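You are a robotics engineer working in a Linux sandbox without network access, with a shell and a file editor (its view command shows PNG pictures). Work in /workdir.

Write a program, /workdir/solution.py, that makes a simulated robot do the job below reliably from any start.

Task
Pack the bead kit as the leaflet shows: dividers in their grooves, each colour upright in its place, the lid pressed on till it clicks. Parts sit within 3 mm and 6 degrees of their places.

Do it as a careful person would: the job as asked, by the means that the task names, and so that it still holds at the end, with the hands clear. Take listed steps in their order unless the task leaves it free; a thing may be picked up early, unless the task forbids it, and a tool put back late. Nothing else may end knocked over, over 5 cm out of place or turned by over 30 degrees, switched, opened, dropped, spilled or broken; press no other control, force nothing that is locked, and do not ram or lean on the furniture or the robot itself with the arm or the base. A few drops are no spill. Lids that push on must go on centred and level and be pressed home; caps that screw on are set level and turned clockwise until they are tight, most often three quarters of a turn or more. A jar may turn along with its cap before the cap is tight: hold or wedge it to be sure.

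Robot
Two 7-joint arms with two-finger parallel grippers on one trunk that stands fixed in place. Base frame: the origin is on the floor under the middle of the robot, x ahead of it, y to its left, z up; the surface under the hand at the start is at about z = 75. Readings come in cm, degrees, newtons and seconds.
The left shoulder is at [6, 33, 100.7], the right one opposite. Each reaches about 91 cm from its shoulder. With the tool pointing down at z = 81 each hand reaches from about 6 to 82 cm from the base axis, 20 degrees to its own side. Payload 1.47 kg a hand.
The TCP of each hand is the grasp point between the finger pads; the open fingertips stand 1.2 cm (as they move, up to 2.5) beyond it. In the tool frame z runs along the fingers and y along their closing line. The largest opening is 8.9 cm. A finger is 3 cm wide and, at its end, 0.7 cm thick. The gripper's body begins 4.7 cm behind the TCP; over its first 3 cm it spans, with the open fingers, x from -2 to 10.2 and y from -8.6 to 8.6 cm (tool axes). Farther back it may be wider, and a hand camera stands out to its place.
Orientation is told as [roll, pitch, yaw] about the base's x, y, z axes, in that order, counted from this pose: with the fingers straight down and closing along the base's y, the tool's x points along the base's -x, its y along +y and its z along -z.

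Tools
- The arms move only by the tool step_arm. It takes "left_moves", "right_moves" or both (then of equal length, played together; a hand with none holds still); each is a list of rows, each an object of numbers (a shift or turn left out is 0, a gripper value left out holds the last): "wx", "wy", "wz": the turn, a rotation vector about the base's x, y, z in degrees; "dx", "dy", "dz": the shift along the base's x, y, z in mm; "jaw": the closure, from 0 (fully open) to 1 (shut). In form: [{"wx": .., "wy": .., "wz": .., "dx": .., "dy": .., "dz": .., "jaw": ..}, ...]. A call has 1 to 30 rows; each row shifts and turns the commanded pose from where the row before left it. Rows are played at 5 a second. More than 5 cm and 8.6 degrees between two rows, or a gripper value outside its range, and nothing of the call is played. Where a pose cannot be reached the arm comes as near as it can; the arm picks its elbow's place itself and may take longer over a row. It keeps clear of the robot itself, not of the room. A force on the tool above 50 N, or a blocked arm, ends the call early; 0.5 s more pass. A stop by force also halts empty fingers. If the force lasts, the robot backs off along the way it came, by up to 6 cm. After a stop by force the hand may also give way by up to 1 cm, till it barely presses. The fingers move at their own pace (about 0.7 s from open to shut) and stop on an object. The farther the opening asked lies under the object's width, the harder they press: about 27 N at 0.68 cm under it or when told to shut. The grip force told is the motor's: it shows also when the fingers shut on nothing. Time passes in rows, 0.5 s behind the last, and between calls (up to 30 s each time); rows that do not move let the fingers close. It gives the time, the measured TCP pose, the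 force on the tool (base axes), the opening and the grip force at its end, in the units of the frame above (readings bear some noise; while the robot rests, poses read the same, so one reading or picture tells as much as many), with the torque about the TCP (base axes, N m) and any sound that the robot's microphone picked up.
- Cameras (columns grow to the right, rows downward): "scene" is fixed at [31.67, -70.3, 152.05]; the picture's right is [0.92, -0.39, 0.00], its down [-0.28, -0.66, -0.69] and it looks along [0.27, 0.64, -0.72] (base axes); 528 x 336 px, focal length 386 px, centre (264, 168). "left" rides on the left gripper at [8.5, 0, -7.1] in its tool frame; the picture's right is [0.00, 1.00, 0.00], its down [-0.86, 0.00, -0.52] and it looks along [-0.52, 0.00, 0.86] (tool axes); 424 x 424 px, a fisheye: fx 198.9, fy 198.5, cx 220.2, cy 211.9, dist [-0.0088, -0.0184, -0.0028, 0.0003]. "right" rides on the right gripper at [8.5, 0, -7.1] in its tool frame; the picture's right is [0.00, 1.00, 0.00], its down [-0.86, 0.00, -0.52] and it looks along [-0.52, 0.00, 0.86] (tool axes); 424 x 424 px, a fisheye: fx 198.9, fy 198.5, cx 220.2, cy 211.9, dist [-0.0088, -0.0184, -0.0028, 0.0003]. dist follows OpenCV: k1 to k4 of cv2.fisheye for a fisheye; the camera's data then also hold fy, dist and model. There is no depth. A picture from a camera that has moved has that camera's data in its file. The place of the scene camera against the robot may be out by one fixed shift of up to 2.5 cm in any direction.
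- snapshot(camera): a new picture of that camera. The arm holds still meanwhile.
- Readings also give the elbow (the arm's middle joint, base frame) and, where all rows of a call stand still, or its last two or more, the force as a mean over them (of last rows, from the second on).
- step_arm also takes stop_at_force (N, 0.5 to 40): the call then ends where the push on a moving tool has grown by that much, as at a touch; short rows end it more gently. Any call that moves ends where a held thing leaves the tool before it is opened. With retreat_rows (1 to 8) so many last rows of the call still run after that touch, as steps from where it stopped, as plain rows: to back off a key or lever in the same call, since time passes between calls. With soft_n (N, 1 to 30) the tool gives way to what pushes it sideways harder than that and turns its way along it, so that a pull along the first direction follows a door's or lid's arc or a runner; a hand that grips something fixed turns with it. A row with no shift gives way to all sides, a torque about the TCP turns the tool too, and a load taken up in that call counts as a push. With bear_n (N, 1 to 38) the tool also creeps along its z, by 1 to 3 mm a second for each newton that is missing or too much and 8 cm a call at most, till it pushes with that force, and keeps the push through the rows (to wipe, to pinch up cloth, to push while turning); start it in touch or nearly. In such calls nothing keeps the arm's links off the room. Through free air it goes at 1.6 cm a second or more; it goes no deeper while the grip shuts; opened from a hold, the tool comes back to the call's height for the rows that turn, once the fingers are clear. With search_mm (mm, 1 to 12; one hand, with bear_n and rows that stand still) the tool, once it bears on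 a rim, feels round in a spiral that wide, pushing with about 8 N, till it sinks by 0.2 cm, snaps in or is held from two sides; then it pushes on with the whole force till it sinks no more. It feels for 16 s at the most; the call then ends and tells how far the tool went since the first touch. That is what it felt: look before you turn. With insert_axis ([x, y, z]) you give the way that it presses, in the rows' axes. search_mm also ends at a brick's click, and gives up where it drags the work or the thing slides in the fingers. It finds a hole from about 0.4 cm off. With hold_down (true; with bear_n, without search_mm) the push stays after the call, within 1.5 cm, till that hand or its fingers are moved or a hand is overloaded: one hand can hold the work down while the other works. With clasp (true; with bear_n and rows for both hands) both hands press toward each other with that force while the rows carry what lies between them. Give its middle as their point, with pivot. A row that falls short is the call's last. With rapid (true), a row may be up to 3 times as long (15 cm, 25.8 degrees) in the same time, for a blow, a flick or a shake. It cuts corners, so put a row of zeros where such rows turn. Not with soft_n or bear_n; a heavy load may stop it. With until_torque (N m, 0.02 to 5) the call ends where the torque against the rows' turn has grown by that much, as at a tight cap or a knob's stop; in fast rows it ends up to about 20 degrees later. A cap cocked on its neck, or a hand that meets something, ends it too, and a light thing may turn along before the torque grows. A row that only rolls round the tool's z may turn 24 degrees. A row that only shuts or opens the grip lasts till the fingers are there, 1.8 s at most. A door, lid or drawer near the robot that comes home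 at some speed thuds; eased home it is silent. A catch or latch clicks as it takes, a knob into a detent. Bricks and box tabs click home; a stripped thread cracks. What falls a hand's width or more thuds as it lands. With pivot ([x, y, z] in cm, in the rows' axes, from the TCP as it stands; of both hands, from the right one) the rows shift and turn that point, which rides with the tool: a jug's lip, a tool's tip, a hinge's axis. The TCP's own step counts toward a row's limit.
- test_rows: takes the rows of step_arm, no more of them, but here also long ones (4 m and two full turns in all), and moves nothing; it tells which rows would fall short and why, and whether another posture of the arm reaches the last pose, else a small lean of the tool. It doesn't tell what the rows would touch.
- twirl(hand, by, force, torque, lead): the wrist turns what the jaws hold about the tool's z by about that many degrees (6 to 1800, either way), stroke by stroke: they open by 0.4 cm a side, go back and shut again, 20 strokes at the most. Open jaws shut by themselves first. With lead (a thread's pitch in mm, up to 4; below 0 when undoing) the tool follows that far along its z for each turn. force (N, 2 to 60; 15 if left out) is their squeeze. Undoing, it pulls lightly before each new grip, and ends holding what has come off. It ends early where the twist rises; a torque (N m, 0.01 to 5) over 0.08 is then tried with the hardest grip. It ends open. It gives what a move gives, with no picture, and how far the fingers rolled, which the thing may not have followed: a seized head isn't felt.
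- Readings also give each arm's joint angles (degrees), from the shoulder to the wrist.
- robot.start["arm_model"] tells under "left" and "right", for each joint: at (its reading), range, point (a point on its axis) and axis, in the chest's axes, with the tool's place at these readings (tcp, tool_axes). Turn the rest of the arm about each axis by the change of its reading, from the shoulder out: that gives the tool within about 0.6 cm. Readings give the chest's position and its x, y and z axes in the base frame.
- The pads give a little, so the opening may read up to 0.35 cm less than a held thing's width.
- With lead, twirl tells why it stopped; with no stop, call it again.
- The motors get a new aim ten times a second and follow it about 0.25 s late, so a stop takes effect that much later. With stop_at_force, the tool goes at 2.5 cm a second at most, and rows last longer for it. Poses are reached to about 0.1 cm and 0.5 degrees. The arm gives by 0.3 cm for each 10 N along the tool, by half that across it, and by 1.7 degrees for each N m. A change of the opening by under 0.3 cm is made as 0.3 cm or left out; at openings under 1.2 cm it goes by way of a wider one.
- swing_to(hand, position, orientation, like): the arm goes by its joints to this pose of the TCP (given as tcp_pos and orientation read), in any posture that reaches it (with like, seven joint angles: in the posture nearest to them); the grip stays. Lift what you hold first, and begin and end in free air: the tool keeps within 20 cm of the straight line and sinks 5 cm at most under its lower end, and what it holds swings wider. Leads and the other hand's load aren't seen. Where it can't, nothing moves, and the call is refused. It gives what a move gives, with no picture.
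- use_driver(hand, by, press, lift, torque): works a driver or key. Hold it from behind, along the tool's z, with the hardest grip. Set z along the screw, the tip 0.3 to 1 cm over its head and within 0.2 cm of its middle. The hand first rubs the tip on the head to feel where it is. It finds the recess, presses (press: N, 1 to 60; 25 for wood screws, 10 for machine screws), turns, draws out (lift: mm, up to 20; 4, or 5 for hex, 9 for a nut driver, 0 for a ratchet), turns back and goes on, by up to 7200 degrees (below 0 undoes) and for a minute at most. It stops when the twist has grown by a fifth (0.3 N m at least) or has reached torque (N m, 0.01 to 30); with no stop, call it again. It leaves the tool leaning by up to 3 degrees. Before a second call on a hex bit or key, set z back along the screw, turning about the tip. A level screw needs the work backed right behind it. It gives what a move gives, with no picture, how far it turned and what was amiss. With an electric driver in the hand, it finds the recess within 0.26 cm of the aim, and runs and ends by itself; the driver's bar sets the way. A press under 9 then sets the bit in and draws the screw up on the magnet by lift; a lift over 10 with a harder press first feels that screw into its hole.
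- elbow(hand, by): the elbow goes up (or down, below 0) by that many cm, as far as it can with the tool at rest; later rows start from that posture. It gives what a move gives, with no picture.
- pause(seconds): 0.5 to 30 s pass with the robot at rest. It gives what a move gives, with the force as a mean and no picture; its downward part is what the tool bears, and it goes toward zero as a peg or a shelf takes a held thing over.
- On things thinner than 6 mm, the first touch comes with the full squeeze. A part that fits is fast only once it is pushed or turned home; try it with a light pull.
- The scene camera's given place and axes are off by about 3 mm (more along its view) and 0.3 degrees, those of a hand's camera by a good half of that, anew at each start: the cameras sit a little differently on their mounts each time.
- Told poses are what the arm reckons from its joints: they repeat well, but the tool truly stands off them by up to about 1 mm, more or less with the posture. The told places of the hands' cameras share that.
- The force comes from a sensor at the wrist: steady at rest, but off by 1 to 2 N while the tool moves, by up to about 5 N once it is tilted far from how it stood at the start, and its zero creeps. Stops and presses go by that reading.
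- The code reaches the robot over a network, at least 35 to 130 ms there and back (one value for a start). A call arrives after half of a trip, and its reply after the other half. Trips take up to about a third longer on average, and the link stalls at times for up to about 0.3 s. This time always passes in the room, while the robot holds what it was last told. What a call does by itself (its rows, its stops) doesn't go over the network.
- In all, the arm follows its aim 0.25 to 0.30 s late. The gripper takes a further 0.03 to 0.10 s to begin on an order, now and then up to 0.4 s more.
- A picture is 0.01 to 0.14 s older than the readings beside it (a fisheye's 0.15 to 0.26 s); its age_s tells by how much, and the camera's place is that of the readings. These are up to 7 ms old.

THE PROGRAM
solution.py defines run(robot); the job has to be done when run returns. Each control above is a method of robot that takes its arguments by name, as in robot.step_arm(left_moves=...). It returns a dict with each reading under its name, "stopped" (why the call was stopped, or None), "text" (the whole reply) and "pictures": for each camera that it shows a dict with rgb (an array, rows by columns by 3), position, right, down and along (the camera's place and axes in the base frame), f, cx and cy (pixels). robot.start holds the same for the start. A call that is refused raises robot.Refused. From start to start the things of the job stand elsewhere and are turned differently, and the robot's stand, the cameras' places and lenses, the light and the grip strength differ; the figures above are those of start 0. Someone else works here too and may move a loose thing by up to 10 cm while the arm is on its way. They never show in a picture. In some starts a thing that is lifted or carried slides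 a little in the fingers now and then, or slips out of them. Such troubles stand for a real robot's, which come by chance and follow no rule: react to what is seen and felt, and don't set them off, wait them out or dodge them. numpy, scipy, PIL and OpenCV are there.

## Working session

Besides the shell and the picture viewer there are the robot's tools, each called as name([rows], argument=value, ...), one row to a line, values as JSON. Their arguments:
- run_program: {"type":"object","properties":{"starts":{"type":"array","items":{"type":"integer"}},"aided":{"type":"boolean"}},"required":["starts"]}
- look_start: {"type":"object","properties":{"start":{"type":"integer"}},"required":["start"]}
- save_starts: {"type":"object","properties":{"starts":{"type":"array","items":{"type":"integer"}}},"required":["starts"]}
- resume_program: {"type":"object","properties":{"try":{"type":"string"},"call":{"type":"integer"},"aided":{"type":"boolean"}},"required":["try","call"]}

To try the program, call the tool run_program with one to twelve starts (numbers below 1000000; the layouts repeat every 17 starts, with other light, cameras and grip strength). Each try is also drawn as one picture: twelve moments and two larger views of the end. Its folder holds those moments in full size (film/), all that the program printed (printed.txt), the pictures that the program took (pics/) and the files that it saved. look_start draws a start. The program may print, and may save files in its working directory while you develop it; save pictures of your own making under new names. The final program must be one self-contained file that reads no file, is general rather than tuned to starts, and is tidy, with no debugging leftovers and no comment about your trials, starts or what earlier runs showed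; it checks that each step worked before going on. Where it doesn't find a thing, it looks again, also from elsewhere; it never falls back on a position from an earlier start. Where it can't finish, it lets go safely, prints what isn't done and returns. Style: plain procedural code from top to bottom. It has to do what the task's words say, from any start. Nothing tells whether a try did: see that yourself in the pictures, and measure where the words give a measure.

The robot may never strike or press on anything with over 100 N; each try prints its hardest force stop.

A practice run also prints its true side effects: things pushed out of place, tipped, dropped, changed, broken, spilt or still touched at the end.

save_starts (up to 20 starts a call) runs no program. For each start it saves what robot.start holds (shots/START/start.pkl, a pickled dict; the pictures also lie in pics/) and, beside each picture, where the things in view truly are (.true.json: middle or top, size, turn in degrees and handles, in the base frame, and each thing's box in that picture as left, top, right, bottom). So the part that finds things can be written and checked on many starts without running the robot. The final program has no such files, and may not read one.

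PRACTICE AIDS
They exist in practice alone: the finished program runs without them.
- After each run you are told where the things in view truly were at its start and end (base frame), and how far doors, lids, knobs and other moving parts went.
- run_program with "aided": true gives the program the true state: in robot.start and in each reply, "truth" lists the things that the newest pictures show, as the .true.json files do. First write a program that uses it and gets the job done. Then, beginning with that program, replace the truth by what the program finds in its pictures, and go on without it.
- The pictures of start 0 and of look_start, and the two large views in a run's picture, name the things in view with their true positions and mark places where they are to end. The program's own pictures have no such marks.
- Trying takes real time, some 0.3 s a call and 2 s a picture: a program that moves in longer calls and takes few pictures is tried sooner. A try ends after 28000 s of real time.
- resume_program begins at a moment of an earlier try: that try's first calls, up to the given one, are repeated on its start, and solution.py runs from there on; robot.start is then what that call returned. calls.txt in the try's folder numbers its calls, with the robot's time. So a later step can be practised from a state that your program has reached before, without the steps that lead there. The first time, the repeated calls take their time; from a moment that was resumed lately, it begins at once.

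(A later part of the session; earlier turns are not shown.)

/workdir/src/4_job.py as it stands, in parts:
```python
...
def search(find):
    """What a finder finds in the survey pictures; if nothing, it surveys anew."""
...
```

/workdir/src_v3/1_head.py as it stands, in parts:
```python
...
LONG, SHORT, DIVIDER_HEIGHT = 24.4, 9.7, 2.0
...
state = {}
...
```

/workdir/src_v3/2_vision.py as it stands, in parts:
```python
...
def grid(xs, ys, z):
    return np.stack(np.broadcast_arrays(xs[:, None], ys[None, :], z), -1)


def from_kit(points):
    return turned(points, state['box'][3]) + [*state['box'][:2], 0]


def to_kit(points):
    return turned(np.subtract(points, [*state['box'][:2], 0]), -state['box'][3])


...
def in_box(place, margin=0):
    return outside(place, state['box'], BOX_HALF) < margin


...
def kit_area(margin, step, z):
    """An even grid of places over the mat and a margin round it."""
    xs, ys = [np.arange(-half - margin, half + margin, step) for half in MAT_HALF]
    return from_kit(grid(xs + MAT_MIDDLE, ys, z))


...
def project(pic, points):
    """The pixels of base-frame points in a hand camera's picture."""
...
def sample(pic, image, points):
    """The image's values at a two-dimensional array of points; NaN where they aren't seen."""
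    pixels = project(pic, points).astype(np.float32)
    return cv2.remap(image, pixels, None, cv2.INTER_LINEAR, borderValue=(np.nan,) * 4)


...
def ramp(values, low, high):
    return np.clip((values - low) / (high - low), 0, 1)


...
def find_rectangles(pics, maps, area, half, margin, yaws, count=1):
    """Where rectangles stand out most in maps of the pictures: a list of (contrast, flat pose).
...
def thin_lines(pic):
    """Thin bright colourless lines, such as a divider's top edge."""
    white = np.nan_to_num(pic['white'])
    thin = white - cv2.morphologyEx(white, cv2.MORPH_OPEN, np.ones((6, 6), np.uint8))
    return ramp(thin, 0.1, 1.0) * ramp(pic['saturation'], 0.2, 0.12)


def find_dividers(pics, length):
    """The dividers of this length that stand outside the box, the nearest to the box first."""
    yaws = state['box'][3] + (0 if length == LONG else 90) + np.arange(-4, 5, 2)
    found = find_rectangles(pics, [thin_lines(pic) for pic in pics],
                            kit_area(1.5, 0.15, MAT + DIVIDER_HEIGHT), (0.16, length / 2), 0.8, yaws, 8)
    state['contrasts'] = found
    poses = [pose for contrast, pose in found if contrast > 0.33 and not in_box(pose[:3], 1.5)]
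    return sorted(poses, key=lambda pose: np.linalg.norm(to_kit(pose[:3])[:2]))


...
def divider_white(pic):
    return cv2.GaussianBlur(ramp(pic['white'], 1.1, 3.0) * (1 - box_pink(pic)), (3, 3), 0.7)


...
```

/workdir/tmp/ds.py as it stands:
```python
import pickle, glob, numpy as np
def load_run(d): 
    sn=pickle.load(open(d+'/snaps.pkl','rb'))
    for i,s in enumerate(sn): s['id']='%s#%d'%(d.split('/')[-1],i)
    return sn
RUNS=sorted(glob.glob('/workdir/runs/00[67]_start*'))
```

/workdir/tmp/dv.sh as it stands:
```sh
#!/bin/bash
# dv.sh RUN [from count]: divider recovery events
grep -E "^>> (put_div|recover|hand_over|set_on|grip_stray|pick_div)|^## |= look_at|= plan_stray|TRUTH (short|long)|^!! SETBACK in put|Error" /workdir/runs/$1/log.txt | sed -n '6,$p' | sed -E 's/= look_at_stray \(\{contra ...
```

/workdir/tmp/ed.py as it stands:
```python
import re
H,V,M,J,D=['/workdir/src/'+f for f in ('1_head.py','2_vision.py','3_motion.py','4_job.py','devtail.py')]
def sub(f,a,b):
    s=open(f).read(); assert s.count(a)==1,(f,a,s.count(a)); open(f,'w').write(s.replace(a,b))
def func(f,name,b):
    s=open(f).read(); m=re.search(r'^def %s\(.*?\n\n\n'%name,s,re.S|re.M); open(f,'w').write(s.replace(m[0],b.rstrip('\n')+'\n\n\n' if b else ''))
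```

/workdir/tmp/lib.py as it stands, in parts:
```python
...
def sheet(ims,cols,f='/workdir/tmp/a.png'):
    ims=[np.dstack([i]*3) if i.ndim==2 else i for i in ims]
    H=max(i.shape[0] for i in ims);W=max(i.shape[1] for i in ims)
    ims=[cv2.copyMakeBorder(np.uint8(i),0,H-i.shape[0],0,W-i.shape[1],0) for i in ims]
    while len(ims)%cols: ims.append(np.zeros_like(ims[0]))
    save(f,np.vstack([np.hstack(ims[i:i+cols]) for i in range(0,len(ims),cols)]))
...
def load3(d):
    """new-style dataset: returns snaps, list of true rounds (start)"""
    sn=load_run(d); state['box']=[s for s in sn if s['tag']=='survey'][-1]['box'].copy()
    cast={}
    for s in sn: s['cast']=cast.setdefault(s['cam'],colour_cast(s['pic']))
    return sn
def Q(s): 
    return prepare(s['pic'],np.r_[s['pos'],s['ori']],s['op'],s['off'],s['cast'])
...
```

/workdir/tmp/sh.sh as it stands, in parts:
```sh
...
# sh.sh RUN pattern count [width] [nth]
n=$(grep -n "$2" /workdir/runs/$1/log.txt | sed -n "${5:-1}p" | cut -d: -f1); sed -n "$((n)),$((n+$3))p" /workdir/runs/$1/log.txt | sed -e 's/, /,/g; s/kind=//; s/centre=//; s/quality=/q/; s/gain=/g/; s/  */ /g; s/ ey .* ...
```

```bash
cd /workdir; grep -nE "^>> |= (find_|camera_off|fit_outline)|SETBACK" runs/035_start62/log.txt | cut -c1-230 | head -30; cat tmp/show.py
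```

```text
29:>> calibrate (left)
33:  = fit_outline  -> ([63.46 10.25 79.8   0.06], 0.50) 
34:  = fit_outline  -> ([63.99 10.05 79.37  0.06], 1.00) 
35:  = fit_outline  -> ([60.9  10.01 83.74  0.2 ], 1.00) 
36:  = camera_offset (pic3) -> [-0.08 -0.06 -0.54] 
38:  = fit_outline  -> ([63.66  9.97 79.8   0.07], 1.00) 
39:>> survey (left)
50:>> calibrate (right)
56:  = fit_outline  -> ([63.89 10.   79.8  -1.01], 1.00) 
57:  = fit_outline  -> ([63.85  9.99 79.83 -0.99], 1.00) 
58:  = fit_outline  -> ([60.57  9.88 83.84  0.1 ], 1.00) 
59:  = camera_offset (pic10) -> [0.07 0.14 0.13] 
61:  = fit_outline  -> ([64.02 10.06 79.8  -1.01], 1.00) 
62:>> survey (right)
73:  = find_dividers ((pic5, pic6, pic7, pic8, pic9, pic12, pic13, pic14, pic15, pic16), 24.40) -> () (0.23, 0.08, 0.07, 0.07, 0.05, 0.04, 0.04, 0.04)
74:  = find_dividers ((pic5, pic6, pic7, pic8, pic9, pic12, pic13, pic14, pic15, pic16), 9.70) -> ([66.74 28.32 78.2  90.99], [66.81 32.37 78.2  90.99], [66.88 36.42 78.2  90.99], [66.8  40.32 78.2  90.99]) (0.62, 0.57, 0.57, 0.55
75:>> put_divider (0)
76:  = find_dividers ((pic5, pic6, pic7, pic8, pic9, pic12, pic13, pic14, pic15, pic16), 24.40) -> () (0.23, 0.08, 0.07, 0.07, 0.05, 0.04, 0.04, 0.04)
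77:>> survey (right, 0)
88:>> survey (left, 0)
100:  = find_dividers ((pic22, pic23, pic24, pic25, pic26, pic17, pic18, pic19, pic20, pic21), 24.40) -> () (0.22, 0.10, 0.07, 0.06, 0.05, 0.04, 0.04, 0.04)
101:>> survey (left, 5)
112:>> survey (right, 5)
124:  = find_dividers ((pic27, pic28, pic29, pic30, pic31, pic32, pic33, pic34, pic35, pic36), 24.40) -> () (0.28, 0.10, 0.10, 0.08, 0.08, 0.06, 0.06, 0.06)
125:>> survey (right, -5)
136:>> survey (left, -5)
148:  = find_dividers ((pic42, pic43, pic44, pic45, pic46, pic37, pic38, pic39, pic40, pic41), 24.40) -> () (0.27, 0.09, 0.08, 0.07, 0.05, 0.04, 0.04, 0.04)
149:!! SETBACK in put_divider it is nowhere to be seen
150:>> let_go (left)
153:>> put_divider (0)
import sys; sys.path.insert(0,'/workdir/tmp')
from ds import *; from cam import *
# usage: show.py run out scale cols idx...
sn=load_run('/workdir/runs/'+sys.argv[1]); sc=float(sys.argv[3]); cols=int(sys.argv[4])
ims=[]
for i in sys.argv[5:]:
    s=sn[int(i)]; im=cv2.resize(s['pic']['rgb'],None,fx=sc,fy=sc,interpolation=cv2.INTER_CUBIC)
    cv2.putText(im,'%s %s %s'%(i,s['tag'],s['cam']),(2,14),0,0.5,(255,255,0),1); ims.append(im)
H=max(i.shape[0] for i in ims);W=max(i.shape[1] for i in ims)
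ims=[cv2.copyMakeBorder(i,0,H-i.shape[0],0,W-i.shape[1],0) for i in ims]
while len(ims)%cols: ims.append(np.zeros_like(ims[0]))
save(sys.argv[2],np.vstack([np.hstack(ims[i:i+cols]) for i in range(0,len(ims),cols)]))
```

View /workdir/runs/035_start62/film.png

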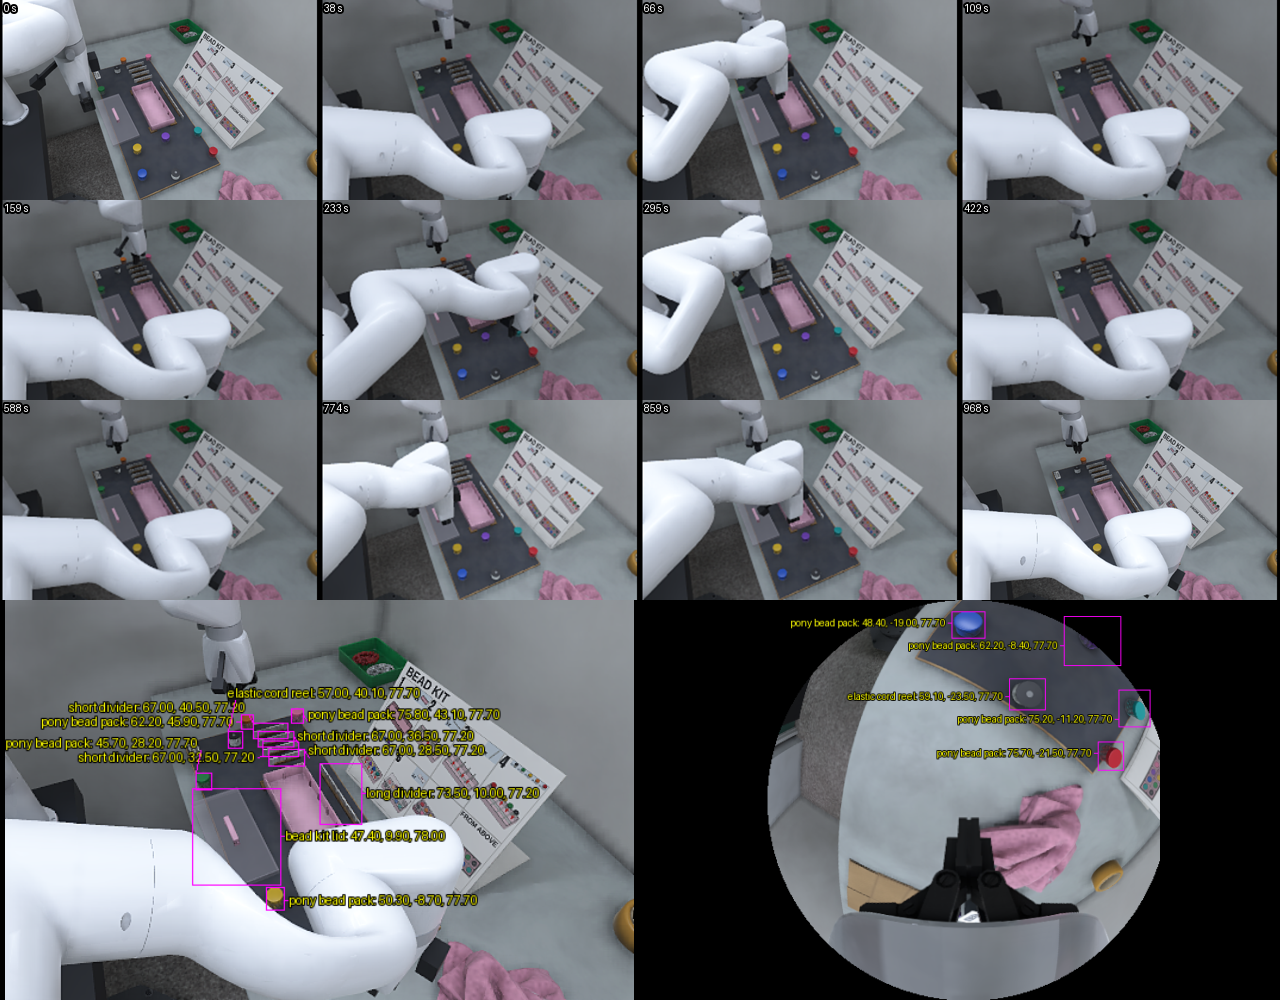

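```bash
cd /workdir && sed -n 17,62p runs/035_start62/log.txt | cut -c1-150; grep -E "= fit_outline" runs/035_start62/log.txt | sed -n 9,24p; python tmp/show.py 035_start62 tmp/a.png 1 3 4 5 6 11 12 13
```

```text
  snap 0 left
  snap 1 right
   1 l [38.07, 26.27, 106.62] [0.2, 0.0, 0.0] F [0.1, -0.1, 0.0] op 8.88 ey 51.4 j3 -41.9 j7 -137.9   
   3 l [38.04, 26.26, 106.57] [0.4, -0.1, 0.0] F [0.0, -0.1, 0.3] op 8.88 ey 43.6 j3 -25.6 j7 -153.2 swing_to  
   4 l [38.04, 26.27, 106.6] [0.3, -0.2, 0.0] F [-0.2, -0.2, 0.1] op 8.88 ey 43.6 j3 -25.7 j7 -153.1 pause  
   7 l [58.05, 34.98, 94.09] [0.0, 0.4, 59.8] F [0.0, -0.2, 0.4] op 8.88 ey 29.5 j3 -40.6 j7 -130.2   
   10 r [58.05, -34.97, 93.95] [-0.1, -0.2, -59.9] F [0.0, 0.0, 0.2] op 8.88 ey -31.99 j3 -15.9 j7 -124.6   
   11 l [58.03, 34.97, 94.07] [0.0, 0.4, 59.8] F [-0.1, 0.2, 0.1] op 8.88 ey 29.5 j3 -40.6 j7 -130.2   
   14 l [57.98, 34.98, 94.04] [0.1, 0.1, 60.1] F [-0.2, -0.2, -0.1] op 8.88 ey 33.5 j3 0.9 j7 -122.0 swing_to  
   15 l [57.98, 34.98, 94.04] [0.1, 0.1, 60.1] F [-0.3, 0.0, -0.1] op 8.88 ey 33.5 j3 0.9 j7 -122.0 pause  
   18 l [53.04, 3.98, 99.9] [0.0, -0.1, 0.2] F [0.3, -0.5, 0.3] op 0.0 ey 28.12 j3 19.8 j7 -144.4   
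  snap 2 left
>> calibrate (left)
   21 l [60.58, 9.93, 86.2] [-0.1, -0.1, 0.2] F [0.2, -0.5, 0.1] op 0.0 ey 28.39 j3 16.0 j7 -150.9   
   22 l [60.57, 9.92, 86.21] [-0.1, -0.1, 0.2] F [0.1, -0.4, 0.1] op 0.0 ey 28.39 j3 16.0 j7 -150.9 pause  
  snap 3 left
  = fit_outline  -> ([63.46 10.25 79.8   0.06], 0.50) 
  = fit_outline  -> ([63.99 10.05 79.37  0.06], 1.00) 
  = fit_outline  -> ([60.9  10.01 83.74  0.2 ], 1.00) 
  = camera_offset (pic3) -> [-0.08 -0.06 -0.54] 
  snap 4 left
  = fit_outline  -> ([63.66  9.97 79.8   0.07], 1.00) 
>> survey (left)
   24 l [59.69, 13.9, 92.94] [0.1, -0.2, 15.1] F [-0.1, -0.5, -0.2] op 0.0 ey 29.7 j3 14.3 j7 -141.4   
  snap 5 left
   27 l [67.67, 30.01, 92.95] [-0.2, 0.1, 32.1] F [0.3, -0.6, 0.4] op 0.0 ey 33.3 j3 7.6 j7 -142.9   
  snap 6 left
   29 l [53.65, 29.96, 92.92] [-0.2, 0.0, 31.5] F [-0.2, -0.6, -0.1] op 0.0 ey 32.79 j3 9.2 j7 -144.5   
  snap 7 left
   32 l [58.64, 44.98, 92.91] [-0.2, 0.1, 47.8] F [-0.3, -0.5, 0.0] op 0.0 ey 36.0 j3 1.2 j7 -145.0   
  snap 8 left
   36 l [68.9, 37.9, 92.94] [0.1, -0.2, 174.4] F [0.1, -0.3, 0.2] op 0.0 ey 32.1 j3 -15.4 j7 -15.1   
  snap 9 left
>> calibrate (right)
   38 l [63.47, 36.45, 93.48] [0.0, -0.1, 174.4] F [-0.3, 0.1, 0.5] op 0.0 ey 31.72 j3 -16.0 j7 -13.4   
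   41 l [58.1, 34.98, 93.86] [-0.2, 0.1, 59.8] F [0.3, -0.3, -0.5] op 0.0 ey 33.29 j3 -1.5 j7 -122.8   
   46 r [60.74, 9.95, 86.29] [-0.1, -0.2, 0.1] F [0.0, 0.3, 0.0] op 0.0 ey -16.92 j3 5.4 j7 -140.0   
   47 r [60.73, 9.94, 86.26] [-0.1, -0.2, 0.1] F [0.0, 0.2, -0.3] op 0.0 ey -16.92 j3 5.4 j7 -140.0 pause  
  snap 10 right
  = fit_outline  -> ([63.89 10.   79.8  -1.01], 1.00) 
  = fit_outline  -> ([63.85  9.99 79.83 -0.99], 1.00) 
  = fit_outline  -> ([60.57  9.88 83.84  0.1 ], 1.00) 
  = camera_offset (pic10) -> [0.07 0.14 0.13] 
  snap 11 right
  = fit_outline  -> ([64.02 10.06 79.8  -1.01], 1.00) 
>> survey (right)
  = fit_outline  -> ([63.64  9.99 79.8   0.02], 1.00) 
  = fit_outline  -> ([63.17  9.99 78.6  -0.01], 0.06) 
  = fit_outline  -> ([63.65  9.96 79.8   0.05], 1.00) 
  = fit_outline  -> ([63.14  9.96 78.6   0.01], 0.05) 
  = fit_outline  -> ([63.65  9.97 79.8   0.13], 1.00) 
  = fit_outline  -> ([63.2   9.97 78.6   0.01], 0.04) 
  = fit_outline  -> ([63.66  9.97 79.8   0.06], 1.00) 
  = fit_outline  -> ([63.09  9.97 78.6   0.61], 0.05) 
  = fit_outline  -> ([63.63  9.94 79.8  -0.01], 1.00) 
  = fit_outline  -> ([63.15  9.94 78.6   0.23], 0.06) 
```

View /workdir/tmp/a.png

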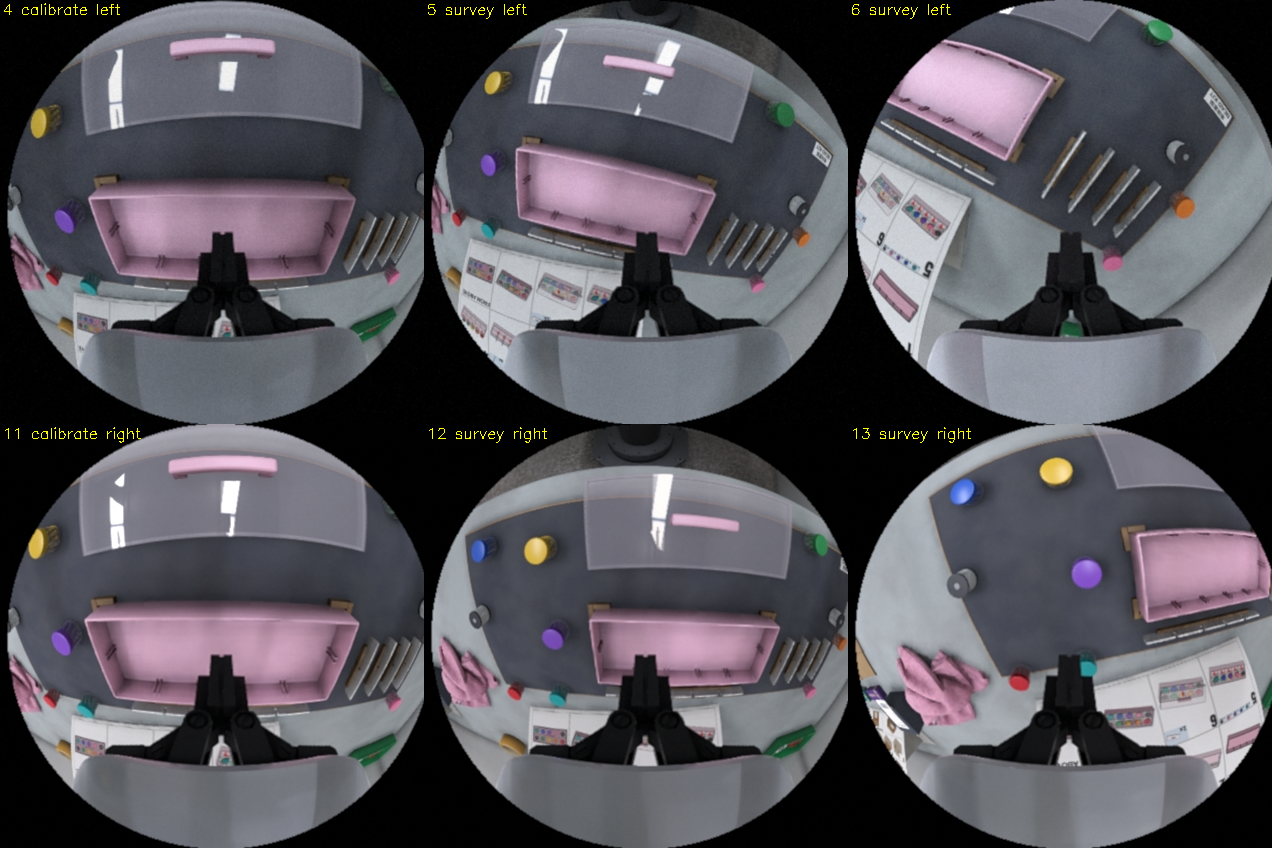

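```bash
cd /workdir && cat > tmp/t54.py <<'E'
import re,glob,numpy as np
A=lambda s:np.array(s.replace(',',' ').split(),float)
seen=set(); R=[]
for d in sorted(glob.glob('/workdir/runs/0[23]*_start*')):
    n=int(d.split('start')[1])
    try: L=open(d+'/log.txt').read()
    except: continue
    m=re.findall(r'camera_offset \S+ -> \[([^\]]*)\].*?fit_outline +-> \(\[([^\]]*)\]',L,re.S)
    if n in seen or len(m)<2: continue
    seen.add(n); T=A(re.search(r'TRUTH long divider \[([^\]]*)\]',L)[1])
    c=re.search(r'find_dividers .*24.40\) -> .*\((\d\.\d\d), (\d\.\d\d)',L); c2=re.search(r'find_dividers .*9.70\) -> .*\) \(([-0-9., ]+)\)',L)
    row=np.concatenate([np.r_[A(o),A(b)[[0,1,3]]-[T[0]-9.5,T[1],0]] for o,b in m[:2]]); R.append(row)
    print('%2d X%.0f'%(n,T[0]),' '.join('%5.2f'%v for v in row[:6]),'|',' '.join('%5.2f'%v for v in row[6:]),'|',c and c.groups(),c2 and A(c2[1])[3:5])
print(np.std(R,0).round(2),np.mean(R,0).round(2))
E
python tmp/t54.py
```

```text
17 X74 -0.10 -0.01  0.04 -0.09 -0.13 -0.20 | -0.02  0.06  0.16  9.42  0.05 -0.38 | ('0.55', '0.21') [0.7  0.17]
20 X68  0.16 -0.07 -0.31 -0.24 -0.17  0.03 |  0.16  0.10 -0.12  9.52 -0.08 -0.28 | ('0.58', '0.15') [0.76 0.09]
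24 X64  0.04 -0.02 -0.27 -0.25 -0.01 -0.14 |  0.05  0.09 -0.10  9.39 -0.15  0.07 | ('0.63', '0.16') [0.68 0.16]
26 X58 -0.00 -0.09 -0.15 -0.46 -0.16  0.48 |  0.08  0.13 -0.29  9.54 -0.16  0.17 | ('0.57', '0.25') [0.69 0.11]
27 X64 -0.11  0.04  0.10  0.09  0.07 -0.27 |  0.02 -0.18 -0.24  9.72  0.19 -0.17 | ('0.52', '0.14') [0.68 0.2 ]
30 X64 -0.03  0.11  0.17 -0.22  0.22 -0.02 | -0.21 -0.02 -0.28  9.29  0.20 -0.20 | ('0.65', '0.17') [0.68 0.12]
31 X64  0.08  0.04  0.09 -0.25  0.00  0.18 | -0.10  0.01 -0.40  9.36 -0.03 -0.16 | ('0.65', '0.18') [0.68 0.14]
32 X68  0.18 -0.05 -0.12 -0.29 -0.26 -0.01 |  0.10 -0.04 -0.47  9.59  0.03 -0.18 | ('0.56', '0.15') [0.72 0.2 ]
33 X64  0.09  0.19  0.19  0.12 -0.41  0.18 |  0.37  0.03  0.08  9.72 -0.19 -0.09 | ('0.58', '0.15') [0.64 0.14]
43 X58 -0.07 -0.08 -0.09 -0.07 -0.05  0.25 | -0.01  0.01 -0.04  9.51 -0.22 -0.04 | ('0.63', '0.21') [0.74 0.1 ]
44 X64 -0.03  0.03  0.08 -0.51 -0.09  0.08 |  0.06  0.15 -0.26  9.29  0.16 -0.20 | ('0.57', '0.24') [0.65 0.2 ]
45 X74 -0.12  0.02 -0.09  0.34  0.03 -0.14 | -0.05 -0.12  0.24  9.61  0.02 -0.19 | ('0.64', '0.11') [0.64 0.17]
46 X74  0.05  0.02 -0.48  0.30 -0.08  0.32 | -0.07 -0.01  0.29  9.74 -0.29  0.02 | ('0.57', '0.17') [0.67 0.14]
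53 X64 -0.10  0.04 -0.04 -0.21  0.01  0.53 | -0.06  0.21  0.12  9.43  0.09  0.02 | ('0.56', '0.17') [0.72 0.15]
57 X58 -0.14 -0.03 -0.44 -0.47 -0.39  0.12 |  0.28  0.13 -0.24  9.44  0.04 -0.47 | ('0.62', '0.13') [0.58 0.09]
18 X64 -0.05 -0.18 -0.20 -0.07 -0.14  0.14 |  0.03 -0.04 -0.25  9.37 -0.01 -0.12 | ('0.52', '0.16') [0.65 0.13]
19 X64 -0.06  0.11  0.24 -0.30  0.15  0.21 | -0.10  0.04 -0.22  9.60  0.13 -0.21 | ('0.53', '0.13') [0.62 0.15]
21 X58  0.06  0.08  0.22 -0.31 -0.11  0.30 |  0.15  0.06 -0.27  9.58 -0.20  0.08 | ('0.59', '0.19') [0.71 0.14]
22 X68  0.20  0.15 -0.08 -0.05 -0.19  0.00 |  0.05 -0.07 -0.29  9.47  0.14  0.01 | ('0.54', '0.16') [0.52 0.18]
23 X58 -0.19 -0.13  0.14  0.05 -0.02 -0.05 |  0.02  0.03 -0.05  9.48 -0.04  0.01 | ('0.63', '0.10') [0.59 0.14]
25 X68  0.22  0.31  0.05 -0.63  0.08  0.21 |  0.11  0.10 -0.45  9.51  0.01 -0.05 | ('0.36', '0.09') [0.67 0.12]
28 X74  0.02  0.20 -0.22 -0.60 -0.26 -0.42 |  0.14  0.33 -0.25  9.42  0.08 -0.11 | ('0.55', '0.09') [0.7  0.16]
29 X74 -0.05 -0.02  0.29 -0.42 -0.13  0.07 |  0.13  0.26 -0.09  9.53 -0.09 -0.08 | ('0.67', '0.22') [0.75 0.23]
34 X74  0.28 -0.07  0.11 -0.01  0.01  0.19 |  0.12  0.18  0.20 -0.02  0.05  0.05 | ('0.60', '0.22') [0.71 0.21]
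35 X64  0.15  0.03  0.12 -0.08  0.08  0.03 |  0.29  0.04 -0.30 -0.22 -0.06 -0.20 | ('0.61', '0.15') [0.73 0.13]
36 X64 -0.04  0.17  0.15  0.03 -0.03 -0.12 | -0.11  0.17 -0.13 -0.11 -0.06 -0.03 | ('0.63', '0.17') [0.69 0.16]
37 X68 -0.16 -0.01  0.26 -0.01 -0.12 -0.19 |  0.02 -0.13 -0.18 -0.07  0.04 -0.24 | ('0.62', '0.15') [0.71 0.14]
38 X58 -0.00  0.14 -0.04 -0.32  0.10 -0.49 | -0.01  0.27 -0.19  0.00 -0.11 -0.19 | ('0.41', '0.11') [0.71 0.14]
39 X68 -0.16 -0.00  0.33 -0.23  0.16 -0.21 | -0.06  0.11 -0.03 -0.09  0.06 -0.28 | ('0.51', '0.15') [0.64 0.2 ]
40 X58  0.21  0.02  0.11  0.04 -0.01 -0.34 |  0.17 -0.18 -0.56 -0.06  0.02 -0.38 | ('0.62', '0.11') [0.58 0.13]
41 X64 -0.01 -0.07  0.45 -0.13  0.02 -0.05 |  0.01  0.04 -0.12 -0.12 -0.12  0.24 | ('0.53', '0.19') [0.63 0.12]
42 X68  0.15  0.13 -0.01 -0.09 -0.05  0.03 |  0.25  0.01 -0.12  0.00 -0.11 -0.09 | ('0.64', '0.18') [0.67 0.14]
47 X64  0.12 -0.08  0.49 -0.02 -0.13  0.27 |  0.18  0.14 -0.36 -0.16  0.03  0.37 | ('0.51', '0.11') [0.7  0.13]
48 X64 -0.14  0.00  0.16 -0.01  0.08 -0.39 |  0.18 -0.03 -0.31  0.03  0.07 -0.11 | ('0.54', '0.11') [0.72 0.12]
49 X68 -0.04 -0.05  0.21 -0.11 -0.02 -0.34 |  0.03 -0.10 -0.13 -0.03  0.08 -0.08 | ('0.56', '0.12') [0.67 0.15]
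50 X64  0.18  0.02 -0.35 -0.06  0.12  0.07 |  0.18  0.07 -0.24 -0.03 -0.04  0.27 | ('0.61', '0.13') [0.62 0.13]
51 X74 -0.00 -0.05 -0.29 -0.15 -0.12 -0.37 | -0.02  0.17  0.03 -0.19 -0.01 -0.31 | ('0.34', '0.19') [0.66 0.16]
52 X64  0.11 -0.16  0.12 -0.16  0.13 -0.42 | -0.06  0.23 -0.09 -0.12  0.07  0.05 | ('0.51', '0.18') [0.65 0.19]
54 X68  0.06 -0.01  0.18 -0.04  0.00 -0.02 |  0.00  0.42 -0.50 -0.19 -0.13  0.22 | ('0.57', '0.22') [0.67 0.12]
55 X58  0.11 -0.19 -0.19 -0.19 -0.07 -0.26 |  0.17 -0.00 -0.08 -0.10  0.04 -0.05 | ('0.52', '0.17') [0.68 0.16]
56 X68  0.12  0.18 -0.10 -0.07  0.01 -0.16 |  0.00 -0.03 -0.02  0.00  0.04  0.25 | ('0.55', '0.10') [0.57 0.12]
58 X64  0.24  0.09  0.21  0.08 -0.11 -0.78 |  0.00  0.07 -0.20 -0.09 -0.13  0.30 | ('0.53', '0.12') [0.58 0.09]
59 X68  0.17 -0.17  0.00  0.02 -0.01 -0.30 |  0.12  0.08 -0.04 -0.15  0.00  0.08 | ('0.63', '0.16') [0.7  0.14]
60 X58 -0.27 -0.25  0.01 -0.01  0.10  0.36 |  0.03  0.02 -0.32 -0.09 -0.09 -0.27 | ('0.60', '0.12') [0.67 0.09]
61 X64  0.12  0.13  0.12 -0.02  0.03 -0.12 | -0.11  0.03 -0.14  0.01 -0.02 -0.04 | ('0.57', '0.14') [0.66 0.11]
62 X74 -0.08 -0.06 -0.54 -0.34 -0.03  0.07 |  0.07  0.14  0.13  0.02  0.06 -1.01 | ('0.23', '0.08') [0.55 0.16]
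63 X74  0.16  0.06  0.21 -0.13  0.01 -0.34 |  0.13 -0.02 -0.03 -0.03 -0.03 -0.20 | ('0.44', '0.18') [0.73 0.26]
[0.13 0.11 0.23 0.2  0.13 0.27 0.12 0.12 0.19 4.79 0.11 0.23] [ 0.03  0.01  0.02 -0.14 -0.04 -0.04  0.06  0.06 -0.15  4.61 -0.01 -0.09]
```

```bash
cd /workdir && cat > tmp/t55.py <<'E'
from lib import *
for r in ('035_start62','034_start51','027_start25','031_start38','035_start59'):
    sn=load3('/workdir/runs/'+r); S=[s for s in sn if s['tag']=='survey'][:10]; state['box']=S[-1]['box']
    T=np.array([t for s in sn for t in s['truth'] if 'long' in t['name']][0]['centre'])
    out=[]
    for s in S:
        p=Q(s); xs=np.arange(-1.2,1.21,.05); pts=grid(T[0]+xs,T[1]+np.arange(-11,11.1,.3),78.2)
        m=sample(p,thin_lines(p),pts); seen=np.isfinite(m[24]).mean()
        if seen<.1: out.append('-'); continue
        pr=np.nanmean(m,1); out.append('%s%.1f:%+.2f/%.2f'%(s['cam'][0],seen,xs[np.nanargmax(pr)],np.nanmax(pr)))
    print(r,' '.join(out))
E
cd tmp && python t55.py
```

```text
035_start62 l0.6:-0.35/0.87 l1.0:-0.30/0.95 l1.0:-0.30/0.35 l0.2:-0.20/0.94 l0.8:+0.15/0.57 r0.4:+0.00/0.52 r1.0:+0.35/0.84 r1.0:+0.20/0.46 r0.5:+0.50/0.77 r0.3:+0.25/0.97
034_start51 l0.4:-0.45/0.33 l1.0:-0.30/0.93 l1.0:-0.40/0.30 l0.6:-0.30/0.49 l0.4:+0.00/0.97 r0.6:-0.20/0.92 r0.9:+0.00/0.93 r1.0:+0.00/0.78 r0.2:+0.45/0.96 r0.8:+0.35/0.97
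027_start25 l0.5:-0.05/0.87 l1.0:+0.00/0.95 l1.0:+0.00/0.28 l0.2:+0.00/0.90 l0.7:+0.10/0.96 r0.4:-0.35/0.42 r1.0:-0.30/0.93 r1.0:-0.50/0.41 r0.5:-0.45/0.50 r0.5:+0.20/0.95
031_start38 l0.4:-0.45/0.54 l1.0:-0.50/0.95 l1.0:-0.70/0.27 l0.6:-0.60/0.46 l0.4:-0.15/0.96 r0.5:-0.10/0.90 r1.0:-0.05/0.96 r1.0:-0.05/0.91 - r0.8:-0.15/0.97
035_start59 l0.5:-0.05/0.92 l1.0:-0.15/0.96 l1.0:+0.00/0.36 l0.2:-0.05/0.95 l0.7:+0.00/0.97 r0.5:-0.15/0.94 r1.0:-0.10/0.96 r1.0:-0.15/0.82 r0.4:-0.10/0.93 r0.5:+0.10/0.96
```

```bash
cd /workdir; cat > tmp/t56.py <<'E'
from lib import *
import os
from multiprocessing import Pool
cv2.setNumThreads(1)
VAR=[(1,.16,.8),(3,.3,1.4),(5,.3,1.5),(5,.2,1.8),(7,.3,1.8)]
def one(d):
    sn=load3(d); S=[s for s in sn if s['tag']=='survey'][:10]; state['box']=S[-1]['box']
    T=np.array([t for s in sn for t in s['truth'] if 'long' in t['name']][0]['centre'])
    pics=[Q(s) for s in S]; out=[]
    for k,h,m in VAR:
        maps=[np.where(np.isfinite(p['value']),cv2.dilate(np.nan_to_num(thin_lines(p)),np.ones((k,k),np.uint8)),np.nan).astype(np.float32) for p in pics]; row=[]
        for L,tr in ((LONG,[T[:2]]),(SHORT,[T[:2]+[-6.5,18.5+4*i] for i in range(4)])):
            yaws=state['box'][3]+(0 if L==LONG else 90)+np.arange(-4,5,2)
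            f=find_rectangles(pics,maps,kit_area(1.5,.15,78.2),(h,L/2),m,yaws,8)
            e=[min(np.linalg.norm(p[:2]-t) for t in tr) for c,p in f]
            good=[(c,x) for (c,p),x in zip(f,e) if x<1.2]; bad=[c for (c,p),x in zip(f,e) if x>=1.2 and not in_box(p[:3],1.5)]
            row+=[min(c for c,x in good) if len(good)==len(tr) else 0,max(bad),max([x for c,x in good] or [9])]
        out.append(row)
    return out
if __name__=='__main__':
    D={}
    for d in sorted(glob.glob('/workdir/runs/0[23]*_start*')):
        if os.path.exists(d+'/snaps.pkl') and d[-11:-8] in('023','024','025','026','027','031','034','035'): D[d.split('start')[1]]=d
    with Pool(2) as p: R=np.array(p.map(one,list(D.values())))
    print(len(R))
    for i,v in enumerate(VAR): print(v,'long',np.sort(R[:,i,0])[:3].round(2),np.sort(R[:,i,1])[-3:].round(2),R[:,i,2].max().round(2),'short',np.sort(R[:,i,3])[:3].round(2),np.sort(R[:,i,4])[-3:].round(2),R[:,i,5].max().round(2))
E
cd tmp && time python t56.py; cat t39.py | head -30; python t39.py 007 009 011 012 015 019 023 024 025 026 027 031 034 035 | cut -c1-200
```

```text
47
(1, 0.16, 0.8) long [0.23 0.34 0.36] [0.22 0.25 0.25] 0.42 short [0.52 0.55 0.57] [0.23 0.24 0.26] 0.35
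(3, 0.3, 1.4) long [0.52 0.6  0.62] [0.38 0.43 0.43] 0.27 short [0.7  0.71 0.71] [0.34 0.37 0.37] 0.37
(5, 0.3, 1.5) long [0.59 0.6  0.63] [0.44 0.47 0.5 ] 0.37 short [0.63 0.65 0.66] [0.41 0.44 0.44] 0.35
(5, 0.2, 1.8) long [0.63 0.63 0.66] [0.49 0.51 0.53] 0.4 short [0.65 0.66 0.68] [0.44 0.46 0.46] 0.51
(7, 0.3, 1.8) long [0.54 0.58 0.59] [0.45 0.46 0.5 ] 0.52 short [0.57 0.59 0.6 ] [0.46 0.46 0.46] 0.65
import re,glob,sys,numpy as np
# slip events: time since grip, way travelled, where it landed
for d in sorted(sum([glob.glob('/workdir/runs/'+a+'_*') for a in sys.argv[1:]],[])):
    try: L=open(d+'/log.txt').read().split('\n')
    except: continue
    R=lambda l:re.match(r'   (\d+) [lr] \[([^\]]*)\] \[[^\]]*\] F \[([^\]]*)\] op (\S+)',l)
    for i,l in enumerate(L):
        if 'left the tool' in l:
            m=R(l); p=np.array(m[2].split(','),float); step=[x for x in L[:i] if x.startswith('>> put_')][-1][3:]
            prev=[R(x) for x in L[:i] if R(x)]; k=len(prev)-1; w=float(prev[k][4])
            while abs(float(prev[k-1][4])-w)<.15: k-=1
            g=np.array(prev[k][2].split(','),float)
            T=[x.strip()[6:] for x in L[i:i+60] if 'TRUTH' in x][:2]
            print(d[-11:],step,'dt',int(m[1])-int(prev[k][1]),'moved',(p-g).round(1),'from',g[:2].round(1),T)
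real	0m34.117s
user	1m1.695s
sys	0m3.628s
Traceback (most recent call last):
  File "/workdir/tmp/t39.py", line 9, in <module>
    m=R(l); p=np.array(m[2].split(','),float); step=[x for x in L[:i] if x.startswith('>> put_')][-1][3:]
                       ~^^^
TypeError: 'NoneType' object is not subscriptable
```

```bash
cd /workdir/tmp && python - <<'E'
s=open('t56.py').read()
s=s.replace("VAR=[(1,.16,.8),(3,.3,1.4),(5,.3,1.5),(5,.2,1.8),(7,.3,1.8)]","""VAR=[(3,.3,1.4,.1,1.0),(3,.3,1.4,.4,1.2),(3,.3,1.4,.6,1.4),(4,.3,1.6,.5,1.3),(3,.2,1.6,.5,1.3),(5,.3,1.6,.7,1.5)]
def TL(pic,k,a,b):
    white = np.nan_to_num(pic['white'])
    thin = white - cv2.morphologyEx(white, cv2.MORPH_OPEN, np.ones((6, 6), np.uint8))
    return cv2.dilate(ramp(thin, a, b), np.ones((k,k),np.uint8)) * ramp(pic['saturation'], 0.2, 0.12)""")
s=s.replace("for k,h,m in VAR:","for k,h,m,a,b in VAR:").replace("np.where(np.isfinite(p['value']),cv2.dilate(np.nan_to_num(thin_lines(p)),np.ones((k,k),np.uint8)),np.nan).astype(np.float32)","TL(p,k,a,b)")
s=s.replace("            row+=","            W=[(round(c,2),to_kit(p[:3])[:2].round(0).tolist()) for (c,p),x in zip(f,e) if x>=1.2 and not in_box(p[:3],1.5) and c>.34]\n            if W and a==.1: print(d[-2:],L,W[:1],end='; ')\n            row+=")
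open('t56.py','w').write(s)
s=open('t39.py').read().replace("if 'left the tool' in l:","if 'left the tool' in l and R(l):"); open('t39.py','w').write(s)
E
python t56.py;  python t39.py 009 011 012 015 019 023 024 025 026 027 031 034 035 | cut -c1-190
```

```text
44 24.4 [(0.38, [-18.0, -1.0])]; 29 9.7 [(0.37, [-13.0, -12.0])]; 55 24.4 [(0.34, [-18.0, -1.0])]; 26 24.4 [(0.38, [-18.0, -0.0])]; 63 9.7 [(0.37, [-14.0, -13.0])]; 47
(3, 0.3, 1.4, 0.1, 1.0) long [0.49 0.56 0.57] [0.34 0.38 0.38] 0.27 short [0.63 0.64 0.64] [0.34 0.37 0.37] 0.37
(3, 0.3, 1.4, 0.4, 1.2) long [0.41 0.46 0.52] [0.21 0.23 0.24] 0.35 short [0.55 0.56 0.59] [0.26 0.27 0.3 ] 0.37
(3, 0.3, 1.4, 0.6, 1.4) long [0.31 0.36 0.47] [0.17 0.17 0.19] 0.35 short [0.42 0.44 0.49] [0.21 0.22 0.24] 0.37
(4, 0.3, 1.6, 0.5, 1.3) long [0.42 0.47 0.54] [0.24 0.25 0.25] 0.27 short [0.51 0.52 0.57] [0.26 0.27 0.3 ] 0.35
(3, 0.2, 1.6, 0.5, 1.3) long [0.38 0.43 0.5 ] [0.2  0.21 0.22] 0.35 short [0.55 0.56 0.63] [0.25 0.25 0.3 ] 0.39
(5, 0.3, 1.6, 0.7, 1.5) long [0.38 0.38 0.47] [0.2 0.2 0.2] 0.35 short [0.41 0.42 0.45] [0.25 0.25 0.26] 0.39
012_start11 put_in_cell (left, {kind=green centre=[45.63 28.08 77.7 ] tilt=0 yaw=-5.89 gain=17.96 quality=0.91}, 3) dt 2 moved [ 3.6 -4.1  4.3] from [45.7 28.1] ['pony bead pack [46.0, 27.9,
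012_start11 put_in_cell (right, {kind=reel centre=[ 58.98 -23.49  77.7 ] tilt=0 yaw=8.46 gain=13.60 quality=1.35}, 4) dt 3 moved [ 4.2 13.8  4.5] from [ 58.9 -23.5] ['elastic cord reel [61.5
/015_start5 put_divider ((0, 7.35), 9.70) dt 1 moved [0.  0.  4.1] from [61.9 28.5] ['short divider [59.1, 17.3, 82.6] 0.0 0', 'short divider [59.0, 17.3, 77.6] 0.0 0']
/015_start8 put_round (0) dt 6 moved [-24.3  16.    2. ] from [ 67.2 -30. ] ['pony bead pack [43.1, -14.0, 77.7] -108.0 0']
023_start17 put_divider (1) dt 1 moved [-0.  -0.   3.8] from [67.1  8.4] ['short divider [64.0, -2.6, 82.4] 0.0 0']
023_start17 put_round (1) dt 3 moved [-4.5 -8.6  4.6] from [56.4 25.2] ['pony bead pack [53.6, 19.8, 77.7] 125.0 0']
023_start30 put_round (8) dt 8 moved [-7.3  8.6  6.8] from [ 69.8 -29.7] ['pony bead pack [63.6, -21.1, 77.8] -87.0 90']
023_start33 put_divider (3) dt 1 moved [-0.1 -0.   3.9] from [57.  26.5] ['short divider [54.0, -2.4, 82.6] 0.0 0']
027_start22 put_round (3) dt 3 moved [ -3.3 -13.7   4.4] from [70.5 43.3] ['pony bead pack [68.4, 34.3, 77.7] 89.0 0']
027_start22 put_round (3) dt 1 moved [-0.1  0.   4.2] from [68.4 34.4] []
027_start25 put_divider (2) dt 1 moved [0.1 0.  4.2] from [62.  27.5] ['short divider [58.9, 7.3, 82.5] 0.0 0']
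027_start25 put_divider (4) dt 3 moved [-0.7 -7.5  5.2] from [62.1 35.5] ['short divider [61.8, 31.0, 77.0] 0.0 90']
034_start50 put_divider (1) dt 2 moved [-0.1  0.   4.1] from [57.  18.6] ['short divider [53.8, 7.4, 82.6] 0.0 0']
035_start59 put_divider (1) dt 1 moved [0.  0.  4.1] from [62.1 23.6] []
```

```bash
cd /workdir && cat > tmp/edit2.py <<'E'
import sys; sys.path.insert(0,'/workdir/tmp')
from ed import *
sub(V,"""    return ramp(thin, 0.1, 1.0) * ramp(pic['saturation'], 0.2, 0.12)""","""    return cv2.dilate(ramp(thin, 0.4, 1.2), np.ones((3, 3))) * ramp(pic['saturation'], 0.2, 0.12)""")
sub(V,"(0.16, length / 2), 0.8, yaws, 8)","(0.3, length / 2), 1.4, yaws, 8)")
E
python tmp/edit2.py
tmp/dv.sh 035_start60 1 16; tmp/dv.sh 035_start61 1 8;  tmp/dv.sh 035_start63 1 8; grep -m3 "= find_strays" runs/035_start6[13]/log.txt | sed 's/(pic[^>]*->//' | cut -c1-260; awk '/>> put_divider \(1\)/{n++} n==2' runs/035_start60/log.txt | sed -n '/>> grip_stray/,$p' | sed 's/ey .* j7 [-0-9.]*//' | cut -c1-130 | head -16
```

```text
>> put_divider (0) PICK
## DROP at [ 0.15 -0. 85.04]
!! SETBACK in put_divider injected drop
>> put_divider (0) | [49.0,0.1,77.6] -90.0 0
>> put_divider (1) PICK
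## DROP at [ 1.54 12.95 84.99]
!! SETBACK in put_divider injected drop
>> put_divider (1) | [50.4,14.8,76.3] 0.0 90
 look 0.38 {contrast=0.60 lying=True pose=[50.38 14.94 76.47 -0. 0. 0.11]}  GRIP
 plan (left,[55.63 14.95 77.96 0. 0. 0.11],False) 
!! SETBACK in put_divider the fingers missed it
>> put_divider (1)
 look 0.37 {contrast=0.60 lying=True pose=[50.38 14.92 76.45 -0. -0. -0. ]}  GRIP
 plan (left,[55.63 14.92 77.94 0. -0. -0. ],False) 
!! SETBACK in put_divider the fingers missed it
>> put_divider (1)
 look 0.38 {contrast=0.60 lying=True pose=[50.37 14.93 76.46 -0. -0. 0.05]}  GRIP
>> put_divider (0) PICK
## DROP at [ 4.05 0.06 84.98]
!! SETBACK in put_divider injected drop
>> put_divider (0) | [57.9,-9.9,77.6] -91.0 0
!! SETBACK in put_divider it is nowhere to be seen
>> put_divider (0)
!! SETBACK in put_divider it is nowhere to be seen
>> put_divider (0)
!! SETBACK in put_divider it is nowhere to be seen
>> put_divider (0) PICK
## DROP at [ 5.58 -2.76 85.16]
!! SETBACK in put_divider injected drop
>> put_divider (0) | [69.5,-9.9,78.1] -90.0 1
!! SETBACK in put_divider it is nowhere to be seen
>> put_divider (0)
!! SETBACK in put_divider it is nowhere to be seen
>> put_divider (0)
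!! SETBACK in put_divider it is nowhere to be seen
runs/035_start61/log.txt:  = find_strays ( () 
runs/035_start61/log.txt:  = find_strays ( () 
runs/035_start61/log.txt:  = find_strays ( () 
runs/035_start63/log.txt:  = find_strays ( () 
runs/035_start63/log.txt:  = find_strays ( () 
runs/035_start63/log.txt:  = find_strays ( () 
>> grip_stray ({contrast=0.60 lying=True pose=[50.38 14.94 76.47 -0.    0.    0.11] length=9.70}, (([48.92  0.05 78.6   0.38], 24.
  = plan_stray_grip ({contrast=0.60 lying=True pose=[50.38 14.94 76.47 -0.    0.    0.11] length=9.70}, 2.80, (([48.92  0.05 78.6 
   240 l [55.64, 15.07, 84.97] [-0.1, 0.4, -0.1] F [-0.1, 0.0, 0.1] op 2.76    
   242 l [55.55, 15.07, 81.98] [-0.1, 0.4, 0.0] F [-0.2, -0.2, 0.1] op 2.76    
   243 l [55.63, 14.93, 80.5] [0.1, -0.2, -0.1] F [-0.2, 0.2, 0.1] op 2.76    
   244 l [55.67, 14.93, 80.13] [0.1, -0.2, 0.4] F [-0.5, 0.0, 0.2] op 2.76    
   245 l [55.63, 15.02, 79.76] [-0.3, 0.1, 0.0] F [-0.4, -0.1, 0.3] op 2.76    
   246 l [55.65, 14.99, 79.54] [-0.3, 0.1, 0.0] F [-0.6, 0.3, 0.5] op 2.76   TOUCH 
   248 l [55.65, 14.99, 79.54] [-0.3, 0.1, 0.0] F [-1.5, 0.9, 2.7] op 2.72    
   249 l [55.61, 14.99, 79.4] [-0.3, 0.1, -0.1] F [-0.5, 0.0, 0.2] op 0.0    
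!! SETBACK in grip_stray the fingers missed it
!! SETBACK in recover_divider the fingers missed it
!! SETBACK in put_divider the fingers missed it
>> let_go (left)
   250 l [55.61, 14.99, 79.4] [-0.3, 0.1, 0.0] F [-0.3, -0.2, 0.2] op 0.8    
   252 l [55.58, 14.97, 85.84] [-0.4, 0.1, -0.1] F [-0.2, 0.0, 0.1] op 0.8    
```

```bash
cd /workdir && for r in 61 63; do awk '/injected drop/{f=1} f&&/snap/{printf "%s ",$2; if(++n==11) exit}' runs/035_start$r/log.txt; echo; done; cat > tmp/t57.py <<'E'
from lib import *
ims=[]
for r in ('035_start61','035_start63'):
    sn=load3('/workdir/runs/'+r); i0=[i for i,s in enumerate(sn) if s['tag']=='divider_is_home'][0]
    S=[sn[i0]]+[s for s in sn[i0:] if s['tag']=='survey'][:10]; state['box']=S[-1]['box']
    for s in [S[i] for i in (0,1,2,5,6,7,10)]:
        p=Q(s); pts=from_kit(grid(np.arange(-7,12,.1),np.arange(-15,15,.1),78.8)); px=project(p,pts).astype(np.float32)
        a=cv2.remap(s['pic']['rgb'],px,None,cv2.INTER_CUBIC); b=np.nan_to_num(sample(p,divider_white(p),pts))*255
        ims.append(np.vstack([a,np.dstack([b]*3)]))
sheet([ims[i] for i in (0,1,2,5,7,8,9,10)],4)
E
cd tmp && python t57.py
```

```text
18 19 20 21 22 23 24 25 26 27 28 
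18 19 20 21 22 23 24 25 26 27 28 
```

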